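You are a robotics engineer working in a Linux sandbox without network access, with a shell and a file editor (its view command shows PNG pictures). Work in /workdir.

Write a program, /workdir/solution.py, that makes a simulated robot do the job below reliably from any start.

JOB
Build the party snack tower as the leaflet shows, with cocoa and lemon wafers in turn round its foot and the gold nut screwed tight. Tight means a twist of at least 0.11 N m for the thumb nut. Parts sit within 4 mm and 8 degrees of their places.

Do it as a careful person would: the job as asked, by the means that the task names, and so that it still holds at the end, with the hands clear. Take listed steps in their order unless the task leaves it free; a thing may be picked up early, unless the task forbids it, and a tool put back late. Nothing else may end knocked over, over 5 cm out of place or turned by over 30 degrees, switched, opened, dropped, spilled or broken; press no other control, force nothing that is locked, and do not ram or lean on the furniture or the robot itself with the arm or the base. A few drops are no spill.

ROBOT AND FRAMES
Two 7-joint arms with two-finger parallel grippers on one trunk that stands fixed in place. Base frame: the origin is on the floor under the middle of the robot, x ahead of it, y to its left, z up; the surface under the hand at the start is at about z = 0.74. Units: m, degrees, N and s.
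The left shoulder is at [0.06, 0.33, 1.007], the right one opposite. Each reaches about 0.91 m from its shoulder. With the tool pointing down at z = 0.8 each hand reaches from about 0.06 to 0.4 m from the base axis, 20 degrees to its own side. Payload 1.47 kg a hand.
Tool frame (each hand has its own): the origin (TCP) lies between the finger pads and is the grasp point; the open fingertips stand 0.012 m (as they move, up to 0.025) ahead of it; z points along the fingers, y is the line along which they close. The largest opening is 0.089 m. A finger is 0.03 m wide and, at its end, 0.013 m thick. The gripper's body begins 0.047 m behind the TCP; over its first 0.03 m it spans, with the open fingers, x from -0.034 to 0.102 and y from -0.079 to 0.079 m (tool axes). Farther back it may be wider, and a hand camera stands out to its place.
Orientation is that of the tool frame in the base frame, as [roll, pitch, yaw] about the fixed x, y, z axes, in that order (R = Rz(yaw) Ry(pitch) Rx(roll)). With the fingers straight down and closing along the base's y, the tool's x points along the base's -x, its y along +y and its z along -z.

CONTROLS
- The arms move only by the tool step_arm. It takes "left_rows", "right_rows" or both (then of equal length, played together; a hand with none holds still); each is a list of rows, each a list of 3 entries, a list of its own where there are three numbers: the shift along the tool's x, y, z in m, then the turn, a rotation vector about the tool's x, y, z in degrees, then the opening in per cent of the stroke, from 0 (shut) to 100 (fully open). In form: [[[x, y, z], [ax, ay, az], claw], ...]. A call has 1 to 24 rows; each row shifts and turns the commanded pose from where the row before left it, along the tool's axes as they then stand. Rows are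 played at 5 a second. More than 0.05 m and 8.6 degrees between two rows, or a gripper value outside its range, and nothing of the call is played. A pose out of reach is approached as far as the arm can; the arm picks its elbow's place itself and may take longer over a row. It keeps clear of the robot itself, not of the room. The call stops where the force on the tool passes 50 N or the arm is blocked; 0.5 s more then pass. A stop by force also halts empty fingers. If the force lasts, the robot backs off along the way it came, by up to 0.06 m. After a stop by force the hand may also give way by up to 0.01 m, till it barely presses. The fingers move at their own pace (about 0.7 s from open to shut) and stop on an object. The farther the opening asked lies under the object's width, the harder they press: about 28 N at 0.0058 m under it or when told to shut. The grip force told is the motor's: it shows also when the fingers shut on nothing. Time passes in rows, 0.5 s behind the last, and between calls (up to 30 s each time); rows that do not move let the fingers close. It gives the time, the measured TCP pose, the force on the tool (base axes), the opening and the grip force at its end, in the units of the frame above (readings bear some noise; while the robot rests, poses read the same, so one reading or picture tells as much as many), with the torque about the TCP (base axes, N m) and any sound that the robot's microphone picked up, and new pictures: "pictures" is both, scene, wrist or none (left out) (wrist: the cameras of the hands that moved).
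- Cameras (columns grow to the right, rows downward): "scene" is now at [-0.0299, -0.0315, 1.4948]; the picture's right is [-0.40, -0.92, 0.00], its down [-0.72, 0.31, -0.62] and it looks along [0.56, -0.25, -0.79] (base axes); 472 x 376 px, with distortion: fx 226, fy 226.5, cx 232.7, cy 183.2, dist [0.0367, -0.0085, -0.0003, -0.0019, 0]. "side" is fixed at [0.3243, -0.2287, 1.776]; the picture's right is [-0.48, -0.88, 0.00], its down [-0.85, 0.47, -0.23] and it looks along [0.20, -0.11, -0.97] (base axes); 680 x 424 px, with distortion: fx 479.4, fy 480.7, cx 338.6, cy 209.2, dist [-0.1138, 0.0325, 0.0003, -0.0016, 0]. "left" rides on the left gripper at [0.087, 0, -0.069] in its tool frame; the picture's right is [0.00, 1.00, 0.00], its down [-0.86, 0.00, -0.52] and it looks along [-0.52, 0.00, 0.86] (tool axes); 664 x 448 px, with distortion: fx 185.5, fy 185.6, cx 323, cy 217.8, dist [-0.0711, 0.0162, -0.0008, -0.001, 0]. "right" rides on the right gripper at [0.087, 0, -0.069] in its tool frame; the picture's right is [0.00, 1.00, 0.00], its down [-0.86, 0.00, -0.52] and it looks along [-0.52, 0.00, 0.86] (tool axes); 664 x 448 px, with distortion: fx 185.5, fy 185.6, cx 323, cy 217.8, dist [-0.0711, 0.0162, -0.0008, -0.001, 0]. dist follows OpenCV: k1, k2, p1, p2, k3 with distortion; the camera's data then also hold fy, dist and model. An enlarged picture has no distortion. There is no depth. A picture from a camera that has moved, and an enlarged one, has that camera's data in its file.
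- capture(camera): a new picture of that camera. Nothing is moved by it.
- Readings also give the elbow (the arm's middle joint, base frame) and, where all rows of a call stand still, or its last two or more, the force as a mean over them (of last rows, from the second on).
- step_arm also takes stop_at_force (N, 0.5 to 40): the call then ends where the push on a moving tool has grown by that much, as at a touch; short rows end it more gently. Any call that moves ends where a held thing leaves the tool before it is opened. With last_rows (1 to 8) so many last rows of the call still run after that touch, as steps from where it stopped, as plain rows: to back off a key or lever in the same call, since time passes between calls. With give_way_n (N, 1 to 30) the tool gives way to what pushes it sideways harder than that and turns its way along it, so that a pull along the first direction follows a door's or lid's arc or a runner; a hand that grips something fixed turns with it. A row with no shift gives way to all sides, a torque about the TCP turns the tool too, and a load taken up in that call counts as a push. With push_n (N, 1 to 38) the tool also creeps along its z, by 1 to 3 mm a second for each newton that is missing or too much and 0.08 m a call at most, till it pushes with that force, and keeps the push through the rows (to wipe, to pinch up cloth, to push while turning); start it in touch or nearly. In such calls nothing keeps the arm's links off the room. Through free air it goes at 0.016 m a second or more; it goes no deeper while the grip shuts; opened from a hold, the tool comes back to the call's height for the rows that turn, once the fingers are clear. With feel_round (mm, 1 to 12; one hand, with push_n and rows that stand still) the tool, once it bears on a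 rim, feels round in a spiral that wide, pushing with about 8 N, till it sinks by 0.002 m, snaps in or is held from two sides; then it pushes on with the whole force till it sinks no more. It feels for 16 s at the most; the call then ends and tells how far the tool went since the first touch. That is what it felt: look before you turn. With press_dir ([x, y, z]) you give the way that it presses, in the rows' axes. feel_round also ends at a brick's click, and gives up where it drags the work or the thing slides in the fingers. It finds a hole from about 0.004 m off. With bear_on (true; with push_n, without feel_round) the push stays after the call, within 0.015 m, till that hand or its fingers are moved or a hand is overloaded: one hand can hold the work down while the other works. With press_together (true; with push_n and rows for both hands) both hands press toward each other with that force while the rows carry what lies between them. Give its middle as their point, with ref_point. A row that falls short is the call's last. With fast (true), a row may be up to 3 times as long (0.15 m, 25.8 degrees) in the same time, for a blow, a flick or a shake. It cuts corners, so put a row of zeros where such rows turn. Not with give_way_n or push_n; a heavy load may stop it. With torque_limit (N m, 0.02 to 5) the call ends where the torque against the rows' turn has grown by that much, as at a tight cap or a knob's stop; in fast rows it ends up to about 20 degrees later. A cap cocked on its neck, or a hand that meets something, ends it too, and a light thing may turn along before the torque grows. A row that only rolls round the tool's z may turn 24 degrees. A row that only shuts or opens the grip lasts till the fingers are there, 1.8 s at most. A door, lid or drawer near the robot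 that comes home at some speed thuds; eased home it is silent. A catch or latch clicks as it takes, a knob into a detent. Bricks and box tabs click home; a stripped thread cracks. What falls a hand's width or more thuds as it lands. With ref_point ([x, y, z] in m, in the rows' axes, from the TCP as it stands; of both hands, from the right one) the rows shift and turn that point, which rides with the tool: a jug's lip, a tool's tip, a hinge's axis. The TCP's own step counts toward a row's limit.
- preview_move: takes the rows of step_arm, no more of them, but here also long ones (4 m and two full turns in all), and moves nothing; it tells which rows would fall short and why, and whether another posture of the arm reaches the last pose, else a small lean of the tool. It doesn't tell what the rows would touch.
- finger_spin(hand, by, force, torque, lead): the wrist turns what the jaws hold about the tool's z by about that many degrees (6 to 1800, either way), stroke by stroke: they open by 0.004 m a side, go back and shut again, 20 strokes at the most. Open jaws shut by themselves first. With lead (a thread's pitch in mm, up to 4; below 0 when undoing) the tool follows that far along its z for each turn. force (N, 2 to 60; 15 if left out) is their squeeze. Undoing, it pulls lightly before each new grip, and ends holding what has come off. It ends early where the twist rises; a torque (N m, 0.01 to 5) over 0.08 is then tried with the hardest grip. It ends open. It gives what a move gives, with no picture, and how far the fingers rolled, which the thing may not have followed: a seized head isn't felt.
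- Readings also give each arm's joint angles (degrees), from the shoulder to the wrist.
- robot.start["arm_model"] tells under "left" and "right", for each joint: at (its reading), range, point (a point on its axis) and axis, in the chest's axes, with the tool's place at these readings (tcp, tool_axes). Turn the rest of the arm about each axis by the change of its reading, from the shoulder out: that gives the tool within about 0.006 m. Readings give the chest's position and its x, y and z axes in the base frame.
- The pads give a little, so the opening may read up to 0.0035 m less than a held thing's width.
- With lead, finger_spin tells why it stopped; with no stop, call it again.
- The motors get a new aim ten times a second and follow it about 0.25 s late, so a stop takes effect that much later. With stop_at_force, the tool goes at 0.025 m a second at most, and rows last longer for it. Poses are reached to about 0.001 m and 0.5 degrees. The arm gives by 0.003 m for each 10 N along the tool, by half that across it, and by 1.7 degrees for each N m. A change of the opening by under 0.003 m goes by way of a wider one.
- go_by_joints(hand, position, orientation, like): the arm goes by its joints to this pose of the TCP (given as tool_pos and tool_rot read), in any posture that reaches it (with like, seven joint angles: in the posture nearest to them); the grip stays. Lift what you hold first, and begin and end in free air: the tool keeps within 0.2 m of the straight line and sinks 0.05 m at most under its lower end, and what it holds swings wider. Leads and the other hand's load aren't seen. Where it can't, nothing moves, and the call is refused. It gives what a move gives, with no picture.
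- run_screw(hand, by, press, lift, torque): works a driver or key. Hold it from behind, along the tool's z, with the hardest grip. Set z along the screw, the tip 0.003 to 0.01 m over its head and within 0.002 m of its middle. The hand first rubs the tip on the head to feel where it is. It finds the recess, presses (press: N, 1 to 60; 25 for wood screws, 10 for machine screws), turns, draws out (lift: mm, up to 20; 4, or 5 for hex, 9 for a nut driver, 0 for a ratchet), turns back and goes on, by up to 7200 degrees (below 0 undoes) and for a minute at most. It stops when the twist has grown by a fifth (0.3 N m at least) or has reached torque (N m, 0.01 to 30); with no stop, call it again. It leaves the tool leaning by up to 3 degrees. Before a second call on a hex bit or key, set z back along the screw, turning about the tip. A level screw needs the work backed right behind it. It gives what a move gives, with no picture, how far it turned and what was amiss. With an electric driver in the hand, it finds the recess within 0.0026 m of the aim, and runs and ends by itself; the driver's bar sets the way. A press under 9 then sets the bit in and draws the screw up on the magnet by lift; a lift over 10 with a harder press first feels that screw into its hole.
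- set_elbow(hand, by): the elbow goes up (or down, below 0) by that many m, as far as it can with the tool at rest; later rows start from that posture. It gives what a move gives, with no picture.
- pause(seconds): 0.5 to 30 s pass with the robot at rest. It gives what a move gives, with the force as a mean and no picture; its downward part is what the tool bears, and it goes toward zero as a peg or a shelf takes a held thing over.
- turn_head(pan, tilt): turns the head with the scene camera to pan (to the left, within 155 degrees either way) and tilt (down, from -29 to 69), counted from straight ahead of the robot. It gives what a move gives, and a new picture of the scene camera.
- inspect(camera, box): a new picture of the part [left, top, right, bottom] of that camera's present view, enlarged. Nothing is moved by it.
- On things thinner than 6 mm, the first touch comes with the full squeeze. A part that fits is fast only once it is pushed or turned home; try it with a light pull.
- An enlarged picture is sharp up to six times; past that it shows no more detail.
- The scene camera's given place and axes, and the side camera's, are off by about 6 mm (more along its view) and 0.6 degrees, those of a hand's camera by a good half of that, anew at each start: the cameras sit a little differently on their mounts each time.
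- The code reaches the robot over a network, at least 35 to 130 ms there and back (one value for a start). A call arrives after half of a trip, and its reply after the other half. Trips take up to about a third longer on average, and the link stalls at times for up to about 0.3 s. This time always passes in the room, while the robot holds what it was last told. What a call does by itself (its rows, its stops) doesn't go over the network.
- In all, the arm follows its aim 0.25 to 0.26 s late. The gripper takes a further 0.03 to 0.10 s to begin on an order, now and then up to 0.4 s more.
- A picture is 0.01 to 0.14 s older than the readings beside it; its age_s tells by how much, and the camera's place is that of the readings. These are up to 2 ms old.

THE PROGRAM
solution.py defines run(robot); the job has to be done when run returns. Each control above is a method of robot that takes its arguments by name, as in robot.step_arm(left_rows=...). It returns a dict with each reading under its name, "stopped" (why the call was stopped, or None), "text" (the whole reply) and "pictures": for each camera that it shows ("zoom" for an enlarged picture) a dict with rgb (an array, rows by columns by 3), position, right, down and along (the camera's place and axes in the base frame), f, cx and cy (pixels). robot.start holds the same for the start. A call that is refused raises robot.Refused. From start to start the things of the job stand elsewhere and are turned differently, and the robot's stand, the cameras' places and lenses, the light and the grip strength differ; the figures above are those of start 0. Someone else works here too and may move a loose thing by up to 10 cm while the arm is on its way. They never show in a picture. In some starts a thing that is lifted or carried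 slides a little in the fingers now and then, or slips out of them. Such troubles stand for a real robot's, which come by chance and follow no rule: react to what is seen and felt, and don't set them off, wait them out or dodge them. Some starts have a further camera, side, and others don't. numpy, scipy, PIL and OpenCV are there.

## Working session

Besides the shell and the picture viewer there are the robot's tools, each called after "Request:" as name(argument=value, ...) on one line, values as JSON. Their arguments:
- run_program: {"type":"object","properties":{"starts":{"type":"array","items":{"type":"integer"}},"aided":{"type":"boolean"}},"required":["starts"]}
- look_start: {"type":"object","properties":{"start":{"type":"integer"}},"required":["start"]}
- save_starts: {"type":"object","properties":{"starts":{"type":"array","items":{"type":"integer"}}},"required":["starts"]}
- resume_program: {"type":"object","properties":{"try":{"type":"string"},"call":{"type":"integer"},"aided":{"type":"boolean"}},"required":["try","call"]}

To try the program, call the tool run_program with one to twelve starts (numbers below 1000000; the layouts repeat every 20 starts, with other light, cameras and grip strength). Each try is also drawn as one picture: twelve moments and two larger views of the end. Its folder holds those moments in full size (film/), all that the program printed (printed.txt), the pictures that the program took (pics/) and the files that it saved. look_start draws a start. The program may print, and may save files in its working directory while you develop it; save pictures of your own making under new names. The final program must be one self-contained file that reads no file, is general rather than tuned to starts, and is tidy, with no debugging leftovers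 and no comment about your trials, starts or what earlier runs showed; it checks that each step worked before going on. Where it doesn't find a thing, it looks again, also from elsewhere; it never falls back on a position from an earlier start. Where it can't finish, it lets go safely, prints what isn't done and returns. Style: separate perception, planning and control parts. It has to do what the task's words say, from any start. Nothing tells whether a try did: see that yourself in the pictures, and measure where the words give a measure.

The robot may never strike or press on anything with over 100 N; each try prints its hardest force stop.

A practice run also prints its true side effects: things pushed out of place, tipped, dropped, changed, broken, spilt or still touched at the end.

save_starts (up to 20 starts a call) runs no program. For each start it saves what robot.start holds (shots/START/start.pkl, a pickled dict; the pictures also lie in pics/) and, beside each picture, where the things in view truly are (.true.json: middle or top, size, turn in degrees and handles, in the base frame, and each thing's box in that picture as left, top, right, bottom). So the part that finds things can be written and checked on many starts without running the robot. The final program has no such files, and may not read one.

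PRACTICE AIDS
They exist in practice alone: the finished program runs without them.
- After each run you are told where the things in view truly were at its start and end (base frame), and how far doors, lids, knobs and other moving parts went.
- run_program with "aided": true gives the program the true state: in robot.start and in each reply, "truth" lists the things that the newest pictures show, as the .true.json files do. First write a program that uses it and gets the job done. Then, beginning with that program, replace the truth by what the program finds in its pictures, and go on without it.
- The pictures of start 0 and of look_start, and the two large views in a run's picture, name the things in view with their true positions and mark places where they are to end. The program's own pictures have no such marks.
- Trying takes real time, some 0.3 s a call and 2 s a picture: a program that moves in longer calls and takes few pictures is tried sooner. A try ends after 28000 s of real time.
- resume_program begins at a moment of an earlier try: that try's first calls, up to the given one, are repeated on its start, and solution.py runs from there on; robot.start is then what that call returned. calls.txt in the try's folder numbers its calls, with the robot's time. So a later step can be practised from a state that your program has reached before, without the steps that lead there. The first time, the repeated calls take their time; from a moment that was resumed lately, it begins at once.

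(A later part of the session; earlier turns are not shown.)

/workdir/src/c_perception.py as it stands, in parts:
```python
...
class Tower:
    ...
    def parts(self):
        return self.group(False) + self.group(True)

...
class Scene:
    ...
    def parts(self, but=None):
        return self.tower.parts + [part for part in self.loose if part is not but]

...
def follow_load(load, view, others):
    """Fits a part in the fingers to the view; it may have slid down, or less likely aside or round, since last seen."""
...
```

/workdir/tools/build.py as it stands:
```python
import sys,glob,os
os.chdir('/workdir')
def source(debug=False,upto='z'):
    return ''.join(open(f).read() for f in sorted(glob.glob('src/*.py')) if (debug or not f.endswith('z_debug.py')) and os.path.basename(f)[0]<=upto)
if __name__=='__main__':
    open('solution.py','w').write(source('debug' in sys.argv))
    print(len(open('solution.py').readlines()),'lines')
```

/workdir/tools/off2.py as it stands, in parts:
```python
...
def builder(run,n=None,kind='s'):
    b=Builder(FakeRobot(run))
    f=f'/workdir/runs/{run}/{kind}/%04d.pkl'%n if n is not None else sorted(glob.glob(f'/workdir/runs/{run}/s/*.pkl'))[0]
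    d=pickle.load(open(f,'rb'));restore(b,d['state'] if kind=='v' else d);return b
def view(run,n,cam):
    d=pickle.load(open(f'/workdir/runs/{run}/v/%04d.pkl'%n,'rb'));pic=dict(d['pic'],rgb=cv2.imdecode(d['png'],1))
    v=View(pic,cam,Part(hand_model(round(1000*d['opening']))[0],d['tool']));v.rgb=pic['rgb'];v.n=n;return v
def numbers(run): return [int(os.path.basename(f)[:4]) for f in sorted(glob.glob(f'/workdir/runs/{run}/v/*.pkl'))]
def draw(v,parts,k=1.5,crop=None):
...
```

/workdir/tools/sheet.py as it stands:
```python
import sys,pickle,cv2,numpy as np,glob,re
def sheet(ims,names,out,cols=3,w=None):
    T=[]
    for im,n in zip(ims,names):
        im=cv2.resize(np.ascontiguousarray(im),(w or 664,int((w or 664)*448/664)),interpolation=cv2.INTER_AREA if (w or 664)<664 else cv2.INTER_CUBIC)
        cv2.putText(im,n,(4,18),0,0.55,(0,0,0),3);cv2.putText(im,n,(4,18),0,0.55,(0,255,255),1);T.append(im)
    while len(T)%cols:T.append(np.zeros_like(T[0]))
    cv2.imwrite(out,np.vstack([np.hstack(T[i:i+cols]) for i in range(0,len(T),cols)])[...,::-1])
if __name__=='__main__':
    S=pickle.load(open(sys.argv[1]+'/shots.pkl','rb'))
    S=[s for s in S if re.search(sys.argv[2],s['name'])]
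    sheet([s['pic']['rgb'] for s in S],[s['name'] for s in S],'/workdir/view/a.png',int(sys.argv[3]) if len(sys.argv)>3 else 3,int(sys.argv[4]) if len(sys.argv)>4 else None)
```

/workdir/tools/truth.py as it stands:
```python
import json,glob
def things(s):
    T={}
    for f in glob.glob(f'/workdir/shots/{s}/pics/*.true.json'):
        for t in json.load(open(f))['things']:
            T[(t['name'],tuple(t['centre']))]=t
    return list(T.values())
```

View /workdir/runs/022_start26/film.png

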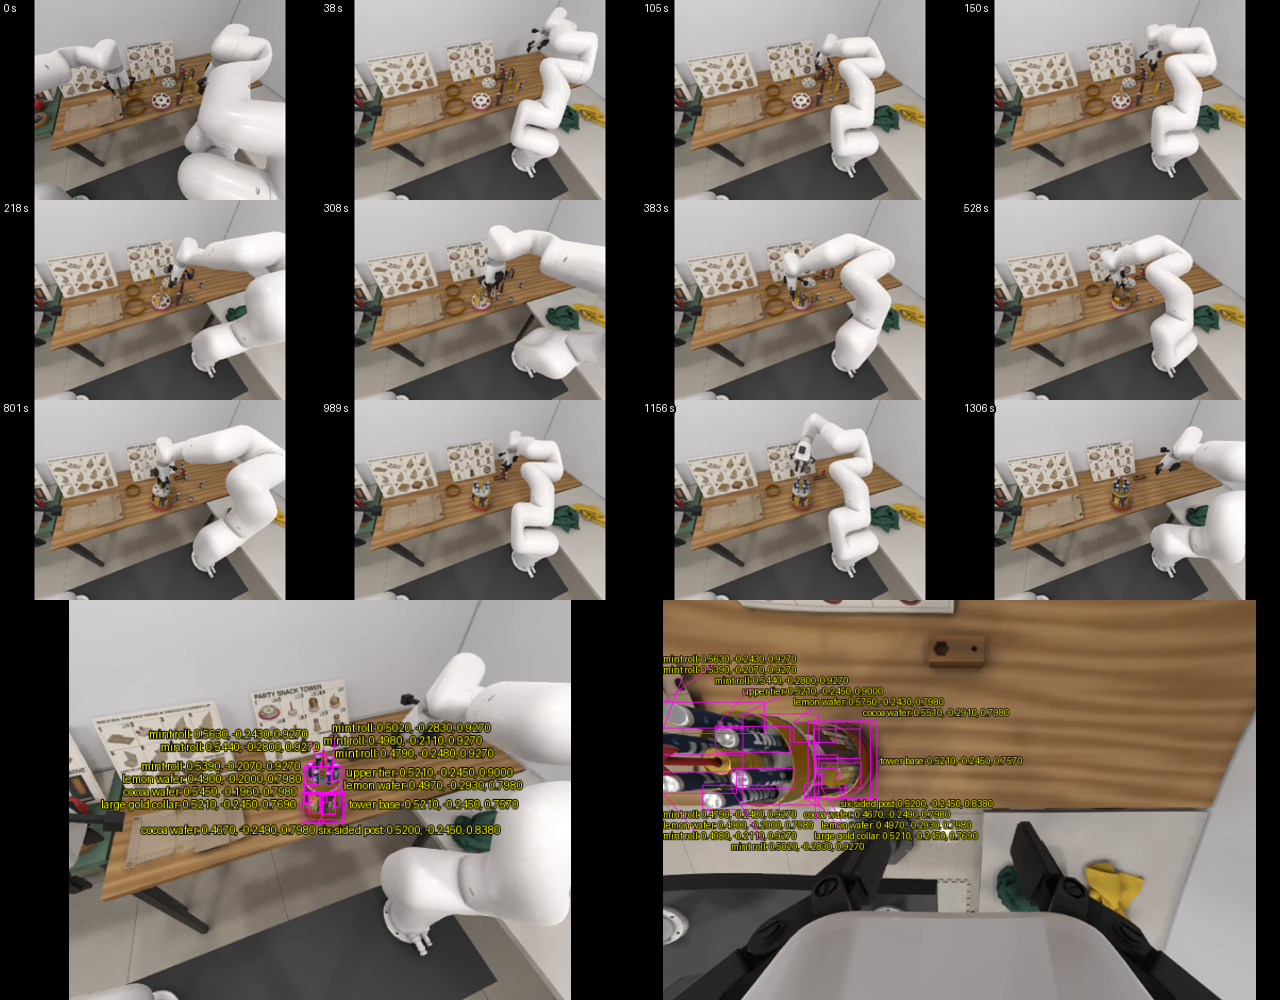

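```bash
cd /workdir; for r in 022_start26 022_start29 022_start11 022_start12; do echo "== $r"; grep -E '^(INSERT|MISHAP)' runs/$r/log.txt | sed -E 's/ wafer//; s/INSERT //; s/calls //; s/mint //' | awk '{printf "%s; ", $0} END{print ""}'; echo -n "Tz: "; awk '/finge/{p=1} /PICK mint/{p=0} p' runs/$r/log.txt | grep -E 'pause|finge' | sed -E 's/.*(pause|finge).*Tz([-0-9.]+).*/\1 \2/; s/pause //' | tr '\n' ' '; echo; grep EXAM runs/$r/log.txt | tail -8 | sed 's/EXAM //; s/mint //' | tr '\n' ';'; echo; done
```

```text
== 022_start26
post True 4 [-0.4 0.1 -1.0]; lemon True 7 [0.5 -0.0 -0.5]; lemon True 6 [0.4 0.4 0.2]; lemon True 4 [-0.9 -0.1 0.6]; cocoa True 10 [-0.2 -1.7 6.0]; cocoa True 9 [-0.5 1.1 -0.5]; MISHAP #231 there is no room to set the cocoa in; cocoa True 6 [-0.1 0.1 -0.7]; large collar True 4 [0.7 1.3 43.2]; upper tier True 6 [0.1 1.4 0.5]; nut True 4 [-0.5 -0.6 8.3]; roll True 4 [-1.8 -1.3 -0.7]; roll True 4 [0.8 1.9 -0.6]; roll True 7 [-0.3 -0.6 -1.1]; roll True 4 [-0.8 0.8 -1.1]; roll True 7 [-0.1 -0.1 -1.1]; roll True 4 [-0.4 -2.1 -2.2]; small collar True 4 [-0.2 -1.1 -0.7]; star True 6 [-0.6 0.1 -1.4]; 
Tz: finge 0.02 finge 0.00 finge 0.00 0.01 0.06 0.05 0.03 0.10 0.07 0.12 0.14 0.13 0.20 0.18 0.23 0.06 0.00 -0.03 
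roll True [0.7 1.9 0.7] tilt 2.4;roll True [-1.2 1.2 0.3] tilt 2.7;roll True [0.2 0.5 0.3] tilt 1.7;roll True [-0.1 0.1 0.1] tilt 1.0;roll True [0.4 -0.2 0.1] tilt 1.2;roll True [0.4 -0.1 0.1] tilt 0.9;small collar True [0.1 -0.7 0.6] tilt 1.6;star True [-1.0 -0.0 -1.0] tilt 0.2;
== 022_start29
post True 13 [-0.5 0.7 -0.3]; cocoa True 6 [0.4 -0.8 -0.0]; cocoa True 4 [-0.6 -0.4 1.4]; cocoa True 4 [0.2 -0.5 0.2]; lemon True 12 [-0.4 2.3 0.1]; lemon False 43 [0.2 -5.9 25.2]; MISHAP #252 the lemon does not go in; lemon True 4 [0.1 -0.9 -0.2]; lemon True 4 [0.5 0.7 0.5]; large collar True 4 [0.8 1.3 42.7]; upper tier True 4 [-0.8 0.8 -0.2]; nut True 4 [-0.2 0.2 9.0]; roll True 7 [0.7 -1.9 0.9]; roll True 4 [-0.2 0.2 -1.5]; roll True 4 [-0.8 -0.2 -0.3]; roll True 6 [0.7 0.1 -1.0]; roll True 4 [0.2 0.5 -0.3]; roll True 4 [-0.6 0.5 -0.7]; small collar True 4 [-0.0 0.6 -1.0]; star True 4 [0.5 0.7 -0.4]; 
Tz: finge 0.03 finge 0.05 finge 0.02 finge -0.02 0.07 0.09 0.16 0.19 0.21 0.05 0.03 0.00 0.02 -0.01 0.02 
roll True [0.3 0.3 0.0] tilt 1.2;roll True [0.0 0.2 0.3] tilt 1.0;roll True [-0.7 -0.3 0.6] tilt 0.6;roll True [-0.1 0.3 0.5] tilt 0.4;roll True [-0.4 -0.1 0.1] tilt 0.3;roll True [0.1 -0.3 0.5] tilt 0.5;small collar True [-0.1 -0.6 -0.1] tilt 0.3;star True [0.2 0.0 -0.5] tilt 0.7;
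== 022_start11
post True 6 [0.4 0.6 -0.5]; cocoa True 4 [-0.1 1.0 -0.4]; lemon True 4 [-0.0 0.5 0.6]; cocoa True 6 [0.6 -0.1 -0.7]; lemon True 6 [0.8 -0.3 0.3]; cocoa True 4 [0.2 -0.1 -0.2]; lemon True 4 [0.8 -0.2 -0.1]; large collar True 4 [1.0 -0.6 41.6]; upper tier True 4 [0.8 -0.7 0.0]; nut True 4 [-0.3 0.4 7.6]; roll True 4 [-0.4 0.1 -0.5]; roll True 6 [-0.2 0.2 -0.2]; roll True 4 [0.9 -1.7 -1.4]; roll True 6 [-0.5 0.6 -0.7]; roll True 4 [0.4 -0.5 -0.1]; roll True 4 [-1.5 0.2 -0.3]; small collar True 4 [-0.9 0.6 -1.2]; star True 4 [-0.0 -0.2 -0.5]; 
Tz: finge -0.02 finge 0.00 finge 0.01 -0.02 0.02 0.03 0.07 0.05 0.15 0.14 0.18 0.19 0.18 0.22 0.05 0.00 -0.01 
roll True [-0.1 0.4 0.3] tilt 1.0;roll True [0.3 -0.6 0.5] tilt 1.3;roll True [0.9 -0.7 0.7] tilt 1.1;roll True [-0.5 0.2 0.1] tilt 0.5;roll True [-0.0 0.1 0.3] tilt 0.8;roll True [-0.3 0.6 0.2] tilt 0.7;small collar True [0.9 -0.3 -0.3] tilt 0.4;star True [0.3 0.5 -0.9] tilt 0.8;
== 022_start12
post True 4 [0.5 0.2 6.1]; lemon True 6 [-0.6 -0.6 0.5]; lemon True 4 [0.4 -0.1 0.7]; lemon True 4 [0.4 -0.4 0.1]; cocoa True 6 [0.4 0.0 0.2]; cocoa True 4 [0.1 0.3 0.4]; cocoa True 4 [-1.1 -0.6 -0.2]; large collar True 6 [-0.0 0.7 42.4]; MISHAP #263 the upper tier is not in the fingers; upper tier True 7 [-0.6 0.5 -0.4]; nut True 4 [0.1 0.9 7.8]; roll True 4 [-0.9 -0.1 -0.4]; roll True 4 [-0.2 0.8 -0.5]; MISHAP #411 the roll is not in the fingers; roll True 7 [-0.3 -0.2 -0.1]; roll True 4 [-0.9 -0.5 0.3]; roll True 7 [1.5 1.2 -0.5]; MISHAP #512 the roll is not in the fingers; roll True 4 [-0.1 0.8 -1.8]; small collar True 4 [0.0 0.0 -0.7]; star True 6 [0.3 -0.5 0.1]; 
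Tz: MISHAP #263 the upper tier is not in the fingers 0.02 0.01 0.01 0.00 -0.03 0.01 0.00 0.01 0.01 -0.02 0.01 -0.01 finge -0.01 finge 0.01 finge -0.01 finge 0.04 0.27 0.35 0.09 0.02 0.03 MISHAP #411 the mint roll is not in the fingers 0.05 0.00 -0.01 0.04 MISHAP #512 the mint roll is not in the fingers -0.01 0.00 
roll True [0.3 -0.1 0.4] tilt 0.5;roll True [-0.0 -0.1 0.3] tilt 0.5;roll True [0.3 -0.0 0.4] tilt 1.5;roll True [-0.1 -0.1 0.5] tilt 1.8;roll True [0.2 0.8 0.2] tilt 0.6;roll True [-0.3 -0.3 0.2] tilt 0.5;small collar True [0.0 -0.5 0.1] tilt 0.2;star True [-0.2 -0.4 -0.7] tilt 0.3;
```

```bash
cd /workdir; cat tools/off2.py
```

```text
import sys,pickle,time,glob,os;sys.path.insert(0,'/workdir/tools')
from build import source
from truth import things
from sheet import sheet
exec(source(upto='f'))
SH = {s.name: s for s in SOUGHT + (BASE,)}
def pp(p):return '(%.1f %.1f %.1f y%.1f t%.1f)'%(*(1000*p[:3,3]),heading(p),tilt(p))
def mm(v): return '[' + ' '.join('%.1f' % (1000 * x) for x in v) + ']'
def dg(v): return '[' + ' '.join('%.1f' % x for x in v) + ']'
class FakeRobot:
    class Refused(Exception):pass
    def __init__(s,run): s.start=pickle.load(open(f'/workdir/runs/{run}/start.pkl','rb'))
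def restore(b, d):
    s, a = b.scene, b.arm; slots = sum(b.steps, [])
    s.table, s.tower.pose, s.tower.lean, s.tower.filled = d['table'], d['pose'].copy(), d['lean'], [slots[i] for i in d['filled']]
    s.loose = [Part(SH[n], p) for n, p in d['loose']]; a.camera.correction, a.camera.wood, a.width, a.aim, b.unsure, b.tight = d['corr'], d['wood'], d['width'], d['aim'], d['unsure'], d['tight']
    a.load = None
    if d['load']:
        n, pose, origin, g, tries = d['load']; a.load = Load(Part(SH[n], origin), np.eye(4), GRIPS[SH[n]][g]); a.load.pose, a.load.tries = pose, tries
    if 'bare' in d:
        s.bare = np.unpackbits(d['bare'])[:s.bare.size].reshape(s.bare.shape) > 0; s.backdrop = d['backdrop'].astype(np.float32); a.readings = d['readings']
def builder(run,n=None,kind='s'):
    b=Builder(FakeRobot(run))
    f=f'/workdir/runs/{run}/{kind}/%04d.pkl'%n if n is not None else sorted(glob.glob(f'/workdir/runs/{run}/s/*.pkl'))[0]
    d=pickle.load(open(f,'rb'));restore(b,d['state'] if kind=='v' else d);return b
def view(run,n,cam):
    d=pickle.load(open(f'/workdir/runs/{run}/v/%04d.pkl'%n,'rb'));pic=dict(d['pic'],rgb=cv2.imdecode(d['png'],1))
    v=View(pic,cam,Part(hand_model(round(1000*d['opening']))[0],d['tool']));v.rgb=pic['rgb'];v.n=n;return v
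def numbers(run): return [int(os.path.basename(f)[:4]) for f in sorted(glob.glob(f'/workdir/runs/{run}/v/*.pkl'))]
def draw(v,parts,k=1.5,crop=None):
    im=cv2.resize(v.rgb,None,fx=k,fy=k,interpolation=cv2.INTER_CUBIC);keep,v.load=v.load,[]
    for t in traces(parts+keep,[v],[]):
        for u in t.pixels:cv2.circle(im,(int((u[0]*k+(k-1)/2)*16),int((u[1]*k+(k-1)/2)*16)),14,(0,255,0),-1,cv2.LINE_AA,4)
    v.load=keep
    if crop is not None:
        c=(v.project(crop[0][None])[0]*k).astype(int);r=int(crop[1]*k);h=int(r*448/664)
        im=cv2.copyMakeBorder(im,r,r,r,r,0)[max(0,c[1]+r-h):c[1]+r+h,max(0,c[0]):c[0]+2*r]
    return im
```

```bash
cd /workdir; awk '/STATE 19[0-9]/{p=1} /MISHAP/{if(p){print; exit}} p' runs/022_start29/log.txt | cut -c1-150 | head -50; echo ....; grep -n -B14 'MISHAP #231' runs/022_start26/log.txt | cut -c1-150
```

```text
STATE 192 t344
PICK lemon wafer (280.3 -438.5 738.8 y-6.5 t0.0) tool (279.4 -446.4 832.8 y83.5 t180.0) w 0.04 True 1.0s
  #193 t348 step_7 z0.9942 e[-0.3 -0.3 -0.9] r[0.0 0.1 0.0] F[0.4, 0.0, -0.4] Tz0.00 w0.0469 
  #194 t352 go_by z0.8798 e[0.1 -0.4 -0.2] r F[0.3, -0.5, 0.0] Tz0.01 w0.0469 
  #195 t353 step_1 z0.8799 e[0.1 -0.3 -0.1] r[0.1 0.2 0.1] F[0.0, -0.3, 0.1] Tz0.02 w0.0529 
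  #196 t354 pause z0.8799 e[0.1 -0.3 -0.1] r[0.1 0.2 0.1] F[-0.2, 0.8, 0.9] Tz0.04 w0.0529 
  look #197 f257
   check lem:84(1.9) lem:78(1.6) min:78(1.3) min:68(1.9) min:--(0.0)
  #198 t355 step_1 z0.8797 e[0.2 0.7 -0.3] r[-0.1 -0.2 -0.0] F[-0.2, -0.1, -0.1] Tz0.03 w0.0529 
  #199 t358 step_10 z0.8339 e[0.0 -0.1 1.1] r[-0.1 -0.2 -0.0] F[0.1, -0.1, 0.0] Tz0.01 w0.0529 
  #200 t359 step_1 z0.8337 e[-0.2 -0.0 0.9] r[-0.1 -0.2 -0.0] F[-0.8, 0.7, 0.5] Tz0.00 w0.0403 
STATE 200 t359
  #201 t362 step_10 z0.9427 e[-1.0 0.5 -0.1] r[-0.1 -0.2 -0.0] F[-0.3, 0.5, 0.3] Tz-0.01 w0.0403 
  #202 t369 go_by z1.0487 e[-0.5 0.5 0.1] r F[-0.3, 0.0, -0.4] Tz-0.02 w0.0403 
  #203 t370 pause z1.0487 e[-0.4 0.1 0.1] r[0.0 -0.1 0.0] F[1.2, 0.2, 0.0] Tz-0.01 w0.0403 
  look #204 f253
   load 70 moved [-0.0 0.7 0.2] [-0.1 -0.0 -0.0]
   tower 57 (355.6 -132.3 737.7 y26.0 t0.0) moved [-0.2 0.4 0.0] lean [0.1 -0.0 -0.9]
  #205 t377 go_by z1.0751 e[0.3 0.4 0.2] r F[-0.4, -0.4, 0.0] Tz0.00 w0.0403 
  #206 t382 step_24 z0.9574 e[-0.2 -0.7 -0.5] r[-0.1 -0.2 0.1] F[0.2, 0.3, -0.2] Tz-0.02 w0.0403 
  #207 t386 step_15 z0.8835 e[0.0 1.0 -1.4] r[-0.0 -0.2 0.1] F[0.5, 0.5, -0.3] Tz0.02 w0.0403 
  #208 t387 pause z0.8839 e[0.1 1.0 -1.0] r[-0.1 -0.2 0.1] F[-0.2, -0.8, 0.0] Tz0.00 w0.0403 
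  look #209 f393
   load 78 moved [0.0 -1.1 0.6] [-0.0 0.0 0.2]
   tower 55 (355.9 -132.5 737.8 y25.9 t0.0) moved [0.4 -0.2 0.0] lean [0.1 -0.1 -1.6]
SEAT (379.5 -181.0 749.8 y25.9 t0.0) tool (383.2 -188.2 845.4 y115.7 t179.9)
  #210 t389 step_1 z0.8850 e[0.1 -0.3 -0.4] r[0.2 0.2 -0.2] F[0.0, -0.7, 0.0] Tz0.01 w0.0403 
  #211 t390 step_3 z0.8706 e[0.5 -1.2 -0.8] r[0.2 0.2 -0.2] F[0.0, -0.3, 0.0] Tz0.07 w0.0403 
  #212 t392 pause z0.8706 e[0.5 -1.2 -0.8] r[0.2 0.2 -0.2] F[0.3, 0.7, -1.0] Tz-0.01 w0.0403 
  #213 t392 step_1 z0.8719 e[-0.1 0.4 0.5] r[-0.0 -0.0 0.3] F[0.3, 0.0, -0.7] Tz0.02 w0.0403 
  #214 t394 pause z0.8719 e[-0.1 0.5 0.5] r[-0.0 -0.0 0.2] F[-0.3, 0.4, -0.5] Tz-0.02 w0.0403 
  #215 t395 step_10 z0.8657 e[-0.1 0.3 22.3] r[-0.0 -0.1 0.2] F[-0.1, -0.2, 0.5] Tz-0.04 w0.0403 STOP 
  #216 t396 step_3 z0.8701 e[-0.4 0.2 0.4] r[-0.0 0.1 0.0] F[0.8, -0.2, 1.0] Tz-0.03 w0.0403 
  #217 t398 step_3 z0.8697 e[-0.7 -0.5 0.0] r[-0.0 -0.0 -0.3] F[0.4, -0.3, 0.1] Tz0.01 w0.0403 
  #218 t399 step_9 z0.8673 e[-0.5 -0.3 23.9] r[-0.0 -0.0 -0.3] F[-0.3, -0.6, 0.2] Tz-0.03 w0.0403 STOP 
  #219 t400 step_3 z0.8714 e[0.1 0.5 0.1] r[0.0 0.0 0.0] F[0.2, 0.3, -0.1] Tz-0.01 w0.0403 
  #220 t402 step_5 z0.8711 e[0.8 0.7 -0.2] r[-0.0 -0.1 0.2] F[0.6, 0.2, -0.7] Tz0.00 w0.0403 
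  #221 t403 step_10 z0.8660 e[1.0 -0.2 22.6] r[-0.0 -0.3 0.2] F[1.1, -2.1, 0.5] Tz0.02 w0.0403 STOP 
  #222 t404 step_3 z0.8702 e[-0.5 0.1 0.2] r[0.0 0.3 0.1] F[0.6, -0.2, -0.6] Tz-0.03 w0.0403 
  #223 t405 step_2 z0.8702 e[-0.6 0.1 0.2] r[-0.1 0.7 0.2] F[0.1, 0.1, 0.4] Tz-0.02 w0.0403 
  #224 t407 step_9 z0.8661 e[-0.6 0.1 22.7] r[-0.0 0.3 0.1] F[0.6, -1.6, 0.7] Tz0.04 w0.0403 STOP 
  #225 t408 step_3 z0.8691 e[-0.8 0.6 -1.0] r[-0.0 0.2 0.0] F[0.0, 0.0, 1.1] Tz0.01 w0.0403 
  #226 t410 step_4 z0.8690 e[-0.6 0.0 -1.1] r[-0.0 0.5 0.1] F[0.8, 0.0, -0.1] Tz0.03 w0.0403 
  #227 t411 step_9 z0.8676 e[-0.1 0.0 24.2] r[-0.0 0.5 0.1] F[-0.7, 0.4, 0.3] Tz-0.01 w0.0403 STOP 
  #228 t412 step_3 z0.8709 e[0.0 0.8 -0.7] r[0.0 0.0 0.0] F[-0.6, -0.6, -0.4] Tz0.01 w0.0403 
  #229 t414 step_5 z0.8716 e[-0.4 1.0 -0.1] r[0.1 -0.2 0.1] F[-0.4, 0.5, 0.5] Tz0.00 w0.0403 
  #230 t415 step_10 z0.8676 e[-0.5 0.7 24.2] r[-0.0 -0.2 0.1] F[0.0, -0.4, -0.2] Tz0.03 w0.0403 STOP 
  #231 t416 step_3 z0.8714 e[-0.7 0.0 -0.2] r[0.1 -0.0 0.0] F[0.2, 0.2, 0.0] Tz-0.01 w0.0403 
  #232 t418 step_8 z0.8709 e[0.3 -0.9 -0.7] r[0.1 -0.2 -0.4] F[0.0, 0.4, -0.9] Tz-0.02 w0.0403 
  #233 t420 step_10 z0.8676 e[-0.4 0.6 24.2] r[0.1 -0.2 -0.4] F[-0.6, 0.4, 0.2] Tz-0.07 w0.0403 STOP 
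....
322-  #222 t398 step_1 z0.8806 e[0.6 -0.2 0.1] r[0.0 0.1 -0.0] F[-0.4, -0.3, 0.3] Tz-0.01 w0.0534 
323-  #223 t400 pause z0.8805 e[0.6 -0.2 -0.0] r[0.0 0.1 -0.0] F[-0.3, -0.1, -0.4] Tz-0.01 w0.0534 
324-  look #224 f277
325-   check coc:75(0.2) min:65(0.4) min:63(0.6) min:61(0.6) min:--(0.0) hol:61(0.6) sta:67(0.9)
326-  #225 t401 step_1 z0.8805 e[-0.3 0.4 -0.0] r[-0.1 0.1 0.1] F[-0.1, -0.5, 0.3] Tz0.03 w0.0534 
327-  #226 t404 step_10 z0.8308 e[-0.2 -0.2 -0.7] r[-0.2 0.1 0.2] F[0.4, 0.0, -0.1] Tz0.00 w0.0534 
328-  #227 t405 step_1 z0.8311 e[-0.1 -0.1 -0.4] r[-0.1 0.1 0.2] F[0.4, 0.0, 0.4] Tz0.01 w0.0403 
329-STATE 227 t405
330-  #228 t408 step_10 z0.9405 e[-0.5 2.0 -1.0] r[-0.1 0.1 0.2] F[0.5, 0.2, -0.3] Tz0.02 w0.0403 
331-  #229 t414 go_by z1.0469 e[0.3 0.4 0.3] r F[-0.1, 0.0, -0.6] Tz0.03 w0.0403 
332-  #230 t415 pause z1.0467 e[0.2 0.1 0.1] r[-0.0 0.1 0.2] F[-0.5, -1.0, -0.3] Tz0.02 w0.0403 
333-  look #231 f265
334-   load 71 moved [-0.6 -0.0 -0.3] [-0.1 0.1 0.2]
335-   tower 59 (521.3 -245.6 739.5 y-25.9 t0.0) moved [0.1 -0.1 0.3] lean [0.0 -0.2 -0.2]
336:MISHAP #231 there is no room to set the cocoa wafer in
```

```bash
cd /workdir; export OMP_NUM_THREADS=1; cat tools/sheet.py; cat > tools/t30.py <<'E'
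from off2 import *
run='022_start29'
b=builder(run,209,'v')
v=view(run,209,b.arm.camera)
L=b.arm.load
ims=[]
follow_load(L,v,b.scene.parts())
ims.append(draw(v,b.scene.tower.parts,k=1.5))
ims.append(cv2.resize(v.rgb,None,fx=1.5,fy=1.5))
print([n for n in numbers(run) if 190<n<300])
sheet(ims,2) if False else cv2.imwrite('/workdir/view/a.png',np.hstack(ims)[...,::-1])
E
python3 tools/t30.py; awk '/#240 /{p=1} /INSERT lemon wafer True/{if(p){print; exit}} p' runs/022_start29/log.txt | grep -vE 'pause|step_[0-9] ' | cut -c1-130 | head -50
```

```text
import sys,pickle,cv2,numpy as np,glob,re
def sheet(ims,names,out,cols=3,w=None):
    T=[]
    for im,n in zip(ims,names):
        im=cv2.resize(np.ascontiguousarray(im),(w or 664,int((w or 664)*448/664)),interpolation=cv2.INTER_AREA if (w or 664)<664 else cv2.INTER_CUBIC)
        cv2.putText(im,n,(4,18),0,0.55,(0,0,0),3);cv2.putText(im,n,(4,18),0,0.55,(0,255,255),1);T.append(im)
    while len(T)%cols:T.append(np.zeros_like(T[0]))
    cv2.imwrite(out,np.vstack([np.hstack(T[i:i+cols]) for i in range(0,len(T),cols)])[...,::-1])
if __name__=='__main__':
    S=pickle.load(open(sys.argv[1]+'/shots.pkl','rb'))
    S=[s for s in S if re.search(sys.argv[2],s['name'])]
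    sheet([s['pic']['rgb'] for s in S],[s['name'] for s in S],'/workdir/view/a.png',int(sys.argv[3]) if len(sys.argv)>3 else 3,int(sys.argv[4]) if len(sys.argv)>4 else None)
[192, 197, 204, 209, 256, 261, 269, 274, 277, 280, 283, 286, 290, 297]
  #242 t433 step_10 z0.8671 e[1.3 0.1 23.7] r[0.3 0.2 0.2] F[-0.5, 0.1, 0.7] Tz-0.02 w0.0403 STOP 
  #245 t437 step_10 z0.8666 e[-0.9 -0.4 23.2] r[-0.0 -0.3 -0.3] F[-0.5, -0.1, 0.4] Tz0.03 w0.0403 STOP 
  #248 t441 step_10 z0.8673 e[-0.1 0.2 23.9] r[-0.1 0.5 0.2] F[-0.9, 0.2, 1.1] Tz0.00 w0.0403 STOP 
  #250 t445 step_13 z0.8717 e[-0.2 0.1 0.3] r[0.1 -0.2 0.2] F[0.5, 0.0, -0.6] Tz0.03 w0.0403 
  #251 t447 step_10 z0.8674 e[0.5 1.0 24.0] r[-0.0 -0.2 0.2] F[-0.4, -0.2, 0.5] Tz0.01 w0.0403 STOP 
INSERT lemon wafer False calls 43 [0.2 -5.9 25.2]
MISHAP #252 the lemon wafer does not go in
STATE 252 t448
  #253 t453 step_16 z1.0620 e[-2.3 0.3 0.6] r[0.1 -0.0 0.0] F[0.7, -1.1, -0.3] Tz-0.01 w0.0403 
  #254 t458 go_by z1.0489 e[-0.3 0.1 -0.5] r F[-0.7, -0.3, -1.2] Tz-0.02 w0.0403 
  look #256 f254
   load 70 moved [-0.0 0.9 -0.1] [-0.0 0.0 -0.0]
   tower 57 (355.7 -132.5 737.7 y25.9 t0.0) moved [-0.2 -0.0 -0.0] lean [0.1 -0.1 -1.6]
  #257 t462 go_by z1.0355 e[-0.2 -0.6 0.2] r F[0.9, -1.6, -0.4] Tz-0.01 w0.0403 
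  #258 t467 step_24 z0.9197 e[-0.6 1.1 0.5] r[-0.1 -0.0 -0.1] F[0.0, -1.5, -0.2] Tz0.04 w0.0403 
  look #261 f383
   load 81 moved [-0.0 0.1 0.3] [0.0 0.0 -0.1]
   tower 60 (355.8 -132.5 737.7 y26.1 t0.0) moved [0.1 -0.0 0.0] lean [-0.0 0.1 -0.7]
SEAT (385.8 -87.8 749.7 y146.1 t0.0) tool (391.0 -81.6 845.6 y-123.9 t179.9)
  #265 t478 step_10 z0.8454 e[0.6 0.7 1.8] r[-0.1 -0.0 0.2] F[-0.7, 0.4, 0.6] Tz0.01 w0.0403 STOP 
INSERT lemon wafer True calls 4 [0.1 -0.9 -0.2]
```

View /workdir/view/a.png

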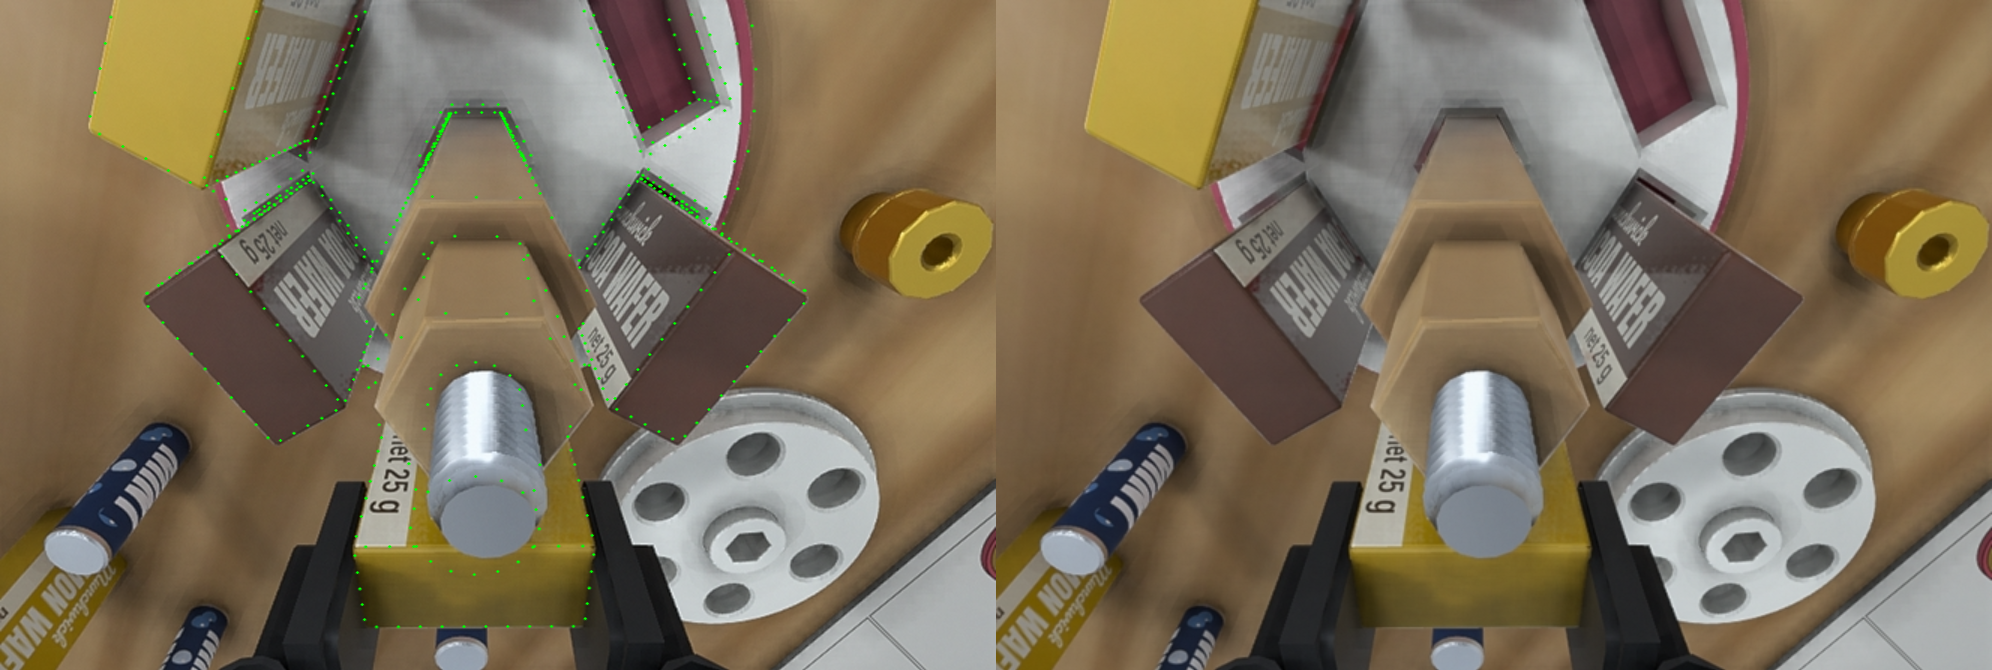

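```bash
cd /workdir; for r in runs/01[4-9]* runs/02*; do [ -f $r/log.txt ] && grep -B3 'not in the fingers' $r/log.txt | grep -vE '^--' | sed -E 's/ e\[[^]]*\]//; s/ r\[[^]]*\]//; s/ F\[[^]]*\]//; s/ Tz[-0-9.]*//' | cut -c1-150 | awk -v r=$(basename $r) '{printf "%s |", $0} /MISHAP/{print " <" r ">"}'; done; awk 'length>120{print FILENAME": "FNR": "length}' src/[a-f]*.py
```

```text
  #244 t389 step_1 z0.8340 w0.0399  |STATE 244 t389 |  #245 t392 step_7 z0.9157 w0.0000 STOP stopped in row 7 (right hand): the held thing left the tool; the commanded pose is now the measured one |MISHAP #245 the cocoa wafer is not in the fingers | <016_start15>
MISHAP #520 the tower is not to be seen | <018_start15>
STATE 520 t907 |  #521 t910 go_by z0.9245 r w0.0000 STOP heard: thud | hardest press of base, trunk or arm so far: 204 N | stops so far: 96 | stopped (right hand): th |MISHAP #521 the nut is not in the fingers | <018_start15>
  #287 t546 step_1 z0.7880 w0.0033  |STATE 287 t546 |  #288 t548 step_7 z0.8679 w0.0001  |MISHAP #288 the large collar is not in the fingers | <018_start9>
  #386 t721 step_1 z0.7816 w0.0290  |STATE 386 t721 |  #387 t724 step_16 z0.8699 w0.0000 STOP stopped in row 9 (right hand): the held thing left the tool; the commanded pose is now the measured one |MISHAP #387 the nut is not in the fingers | <018_start9>
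STATE 761 t1577 |  #762 t1579 step_7 z1.0619 w0.0192  |  #763 t1583 go_by z0.9490 r w0.0000 STOP heard: thud | stopped (right hand): the held thing left the tool; the commanded pose is now the measured one |MISHAP #763 the mint roll is not in the fingers | <018_start9>
  #261 t466 step_1 z0.8739 w0.0448  |  #262 t470 step_19 z0.7820 w0.0448  |  #263 t472 step_1 z0.7825 w0.0000  |MISHAP #263 the upper tier is not in the fingers | <022_start12>
STATE 409 t857 |  #410 t860 step_10 z0.9235 w0.0201  |  #411 t862 go_by z1.0639 r w0.0000 heard: thud |MISHAP #411 the mint roll is not in the fingers | <022_start12>
  #511 t1042 step_1 z0.7744 w0.0201  |STATE 511 t1042 |  #512 t1045 step_7 z0.8456 w0.0001 STOP stopped in row 7 (right hand): the held thing left the tool; the commanded pose is now the measured one |MISHAP #512 the mint roll is not in the fingers | <022_start12>
src/b_shapes.py: 164: 122
src/d_planning.py: 81: 131
src/d_planning.py: 196: 121
src/d_planning.py: 287: 127
src/f_job.py: 14: 121
src/f_job.py: 221: 131
src/f_job.py: 239: 121
```

```bash
cd /workdir; awk '/STATE 25[0-9]/{p=1} /INSERT upper/{if(p){print; exit}} p' runs/022_start12/log.txt | grep -vE 'pause|go_by' | sed -E 's/ e\[[^]]*\]//; s/ r\[[^]]*\]//; s/ Tz[-0-9.]*//' | cut -c1-170 | head -50; ls runs/022_start12/o | awk -F_ '$1>250 && $1<290' | tr '\n' ' '
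```

```text
STATE 256 t454
PICK upper tier (612.8 -287.3 738.6 y30.6 t0.0) tool (612.8 -287.3 782.0 y-149.4 t180.0) w 0.032 True 0.3s
  #258 t462 step_1 z0.8739 F[0.2, -0.1, 0.6] w0.0448 
  look #260 f245
   check upp:56(1.0) min:--(0.0) min:57(0.2) min:71(0.3) min:59(0.3) hol:68(0.1) sta:71(0.5)
  #261 t466 step_1 z0.8739 F[-0.1, 0.4, 0.1] w0.0448 
  #262 t470 step_19 z0.7820 F[-0.1, -0.5, 0.1] w0.0448 
  #263 t472 step_1 z0.7825 F[0.3, 0.6, 0.2] w0.0000 
MISHAP #263 the upper tier is not in the fingers
STATE 263 t472
  #264 t473 step_3 z0.8074 F[-0.2, 0.1, 0.0] w0.0000 
  #266 t478 step_1 z1.0242 F[0.5, 0.2, -0.4] w0.0885 
  look #268 f258
  look #271 f255
   tower 59 (444.6 -144.6 738.2 y-30.4 t0.0) moved [0.8 0.5 -0.3] lean [0.2 0.3 1.1]
   check sma:65(0.5) min:74(0.7) min:72(0.4) min:82(0.3) min:73(0.4) min:72(0.3) min:73(0.3) nut:74(0.9) hol:74(0.5) sta:83(0.4)
   fits upper tier 57 22 12 9 4 (546.5 -293.3 738.5 y23.6 t0.0)
STOCK missing []
STATE 271 t482
PICK upper tier (546.5 -293.3 738.5 y23.6 t0.0) tool (546.5 -293.3 781.9 y-96.4 t180.0) w 0.032 True 0.2s
  #273 t492 step_1 z0.8737 F[-0.2, 0.1, 0.6] w0.0448 
  look #275 f306
   check min:63(0.5) min:--(0.0) min:77(0.2) min:67(0.5) min:62(0.8) hol:70(0.5) sta:--(0.0) upp:54(0.3)
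  #276 t496 step_1 z0.8735 F[-0.2, -0.7, 0.6] w0.0448 
  #277 t500 step_19 z0.7822 F[-0.7, 0.4, -0.1] w0.0448 
  #278 t501 step_1 z0.7830 F[-0.4, 1.1, 2.7] w0.0321 
STATE 278 t501
  #279 t506 step_16 z0.9727 F[-0.1, -0.2, -1.2] w0.0321 
  #281 t510 step_6 z0.9973 F[0.6, -0.4, -0.3] w0.0321 
  look #283 f244
   load 54 moved [-0.0 -0.4 -0.0] [-0.0 0.0 -0.3]
   tower 55 (444.2 -144.7 738.9 y-30.7 t0.0) moved [-0.5 -0.1 0.4] lean [0.1 0.0 1.0]
  #285 t517 step_5 z0.9817 F[-0.7, 0.1, -2.3] w0.0321 
  look #287 f365
   load 57 moved [0.0 0.4 0.1] [0.0 0.0 -0.0]
   tower 51 (444.3 -144.7 738.6 y-30.6 t0.0) moved [0.1 -0.1 0.1] lean [0.1 -0.0 0.8]
SEAT (444.1 -145.0 885.9 y90.2 t0.2) tool (443.7 -145.0 930.5 y-29.5 t179.8)
  #288 t521 step_1 z0.9825 F[-0.4, -0.2, -1.2] w0.0321 
  #289 t523 step_5 z0.9575 F[-0.6, -0.5, 0.2] w0.0321 
  #291 t525 step_1 z0.9575 F[-0.6, 0.1, -0.2] w0.0321 
  #293 t527 step_1 z0.9574 F[0.0, -0.2, -0.8] w0.0321 
  #294 t529 step_10 z0.9301 F[-1.1, 1.2, -0.1] w0.0321 
INSERT upper tier True calls 7 [-0.6 0.5 -0.4]
0256_tower.jpg 0260_check.jpg 0268_stock.jpg 0268_tower.jpg 0271_stock.jpg 0275_check.jpg 0283_tower.jpg 0287_tower.jpg 
```

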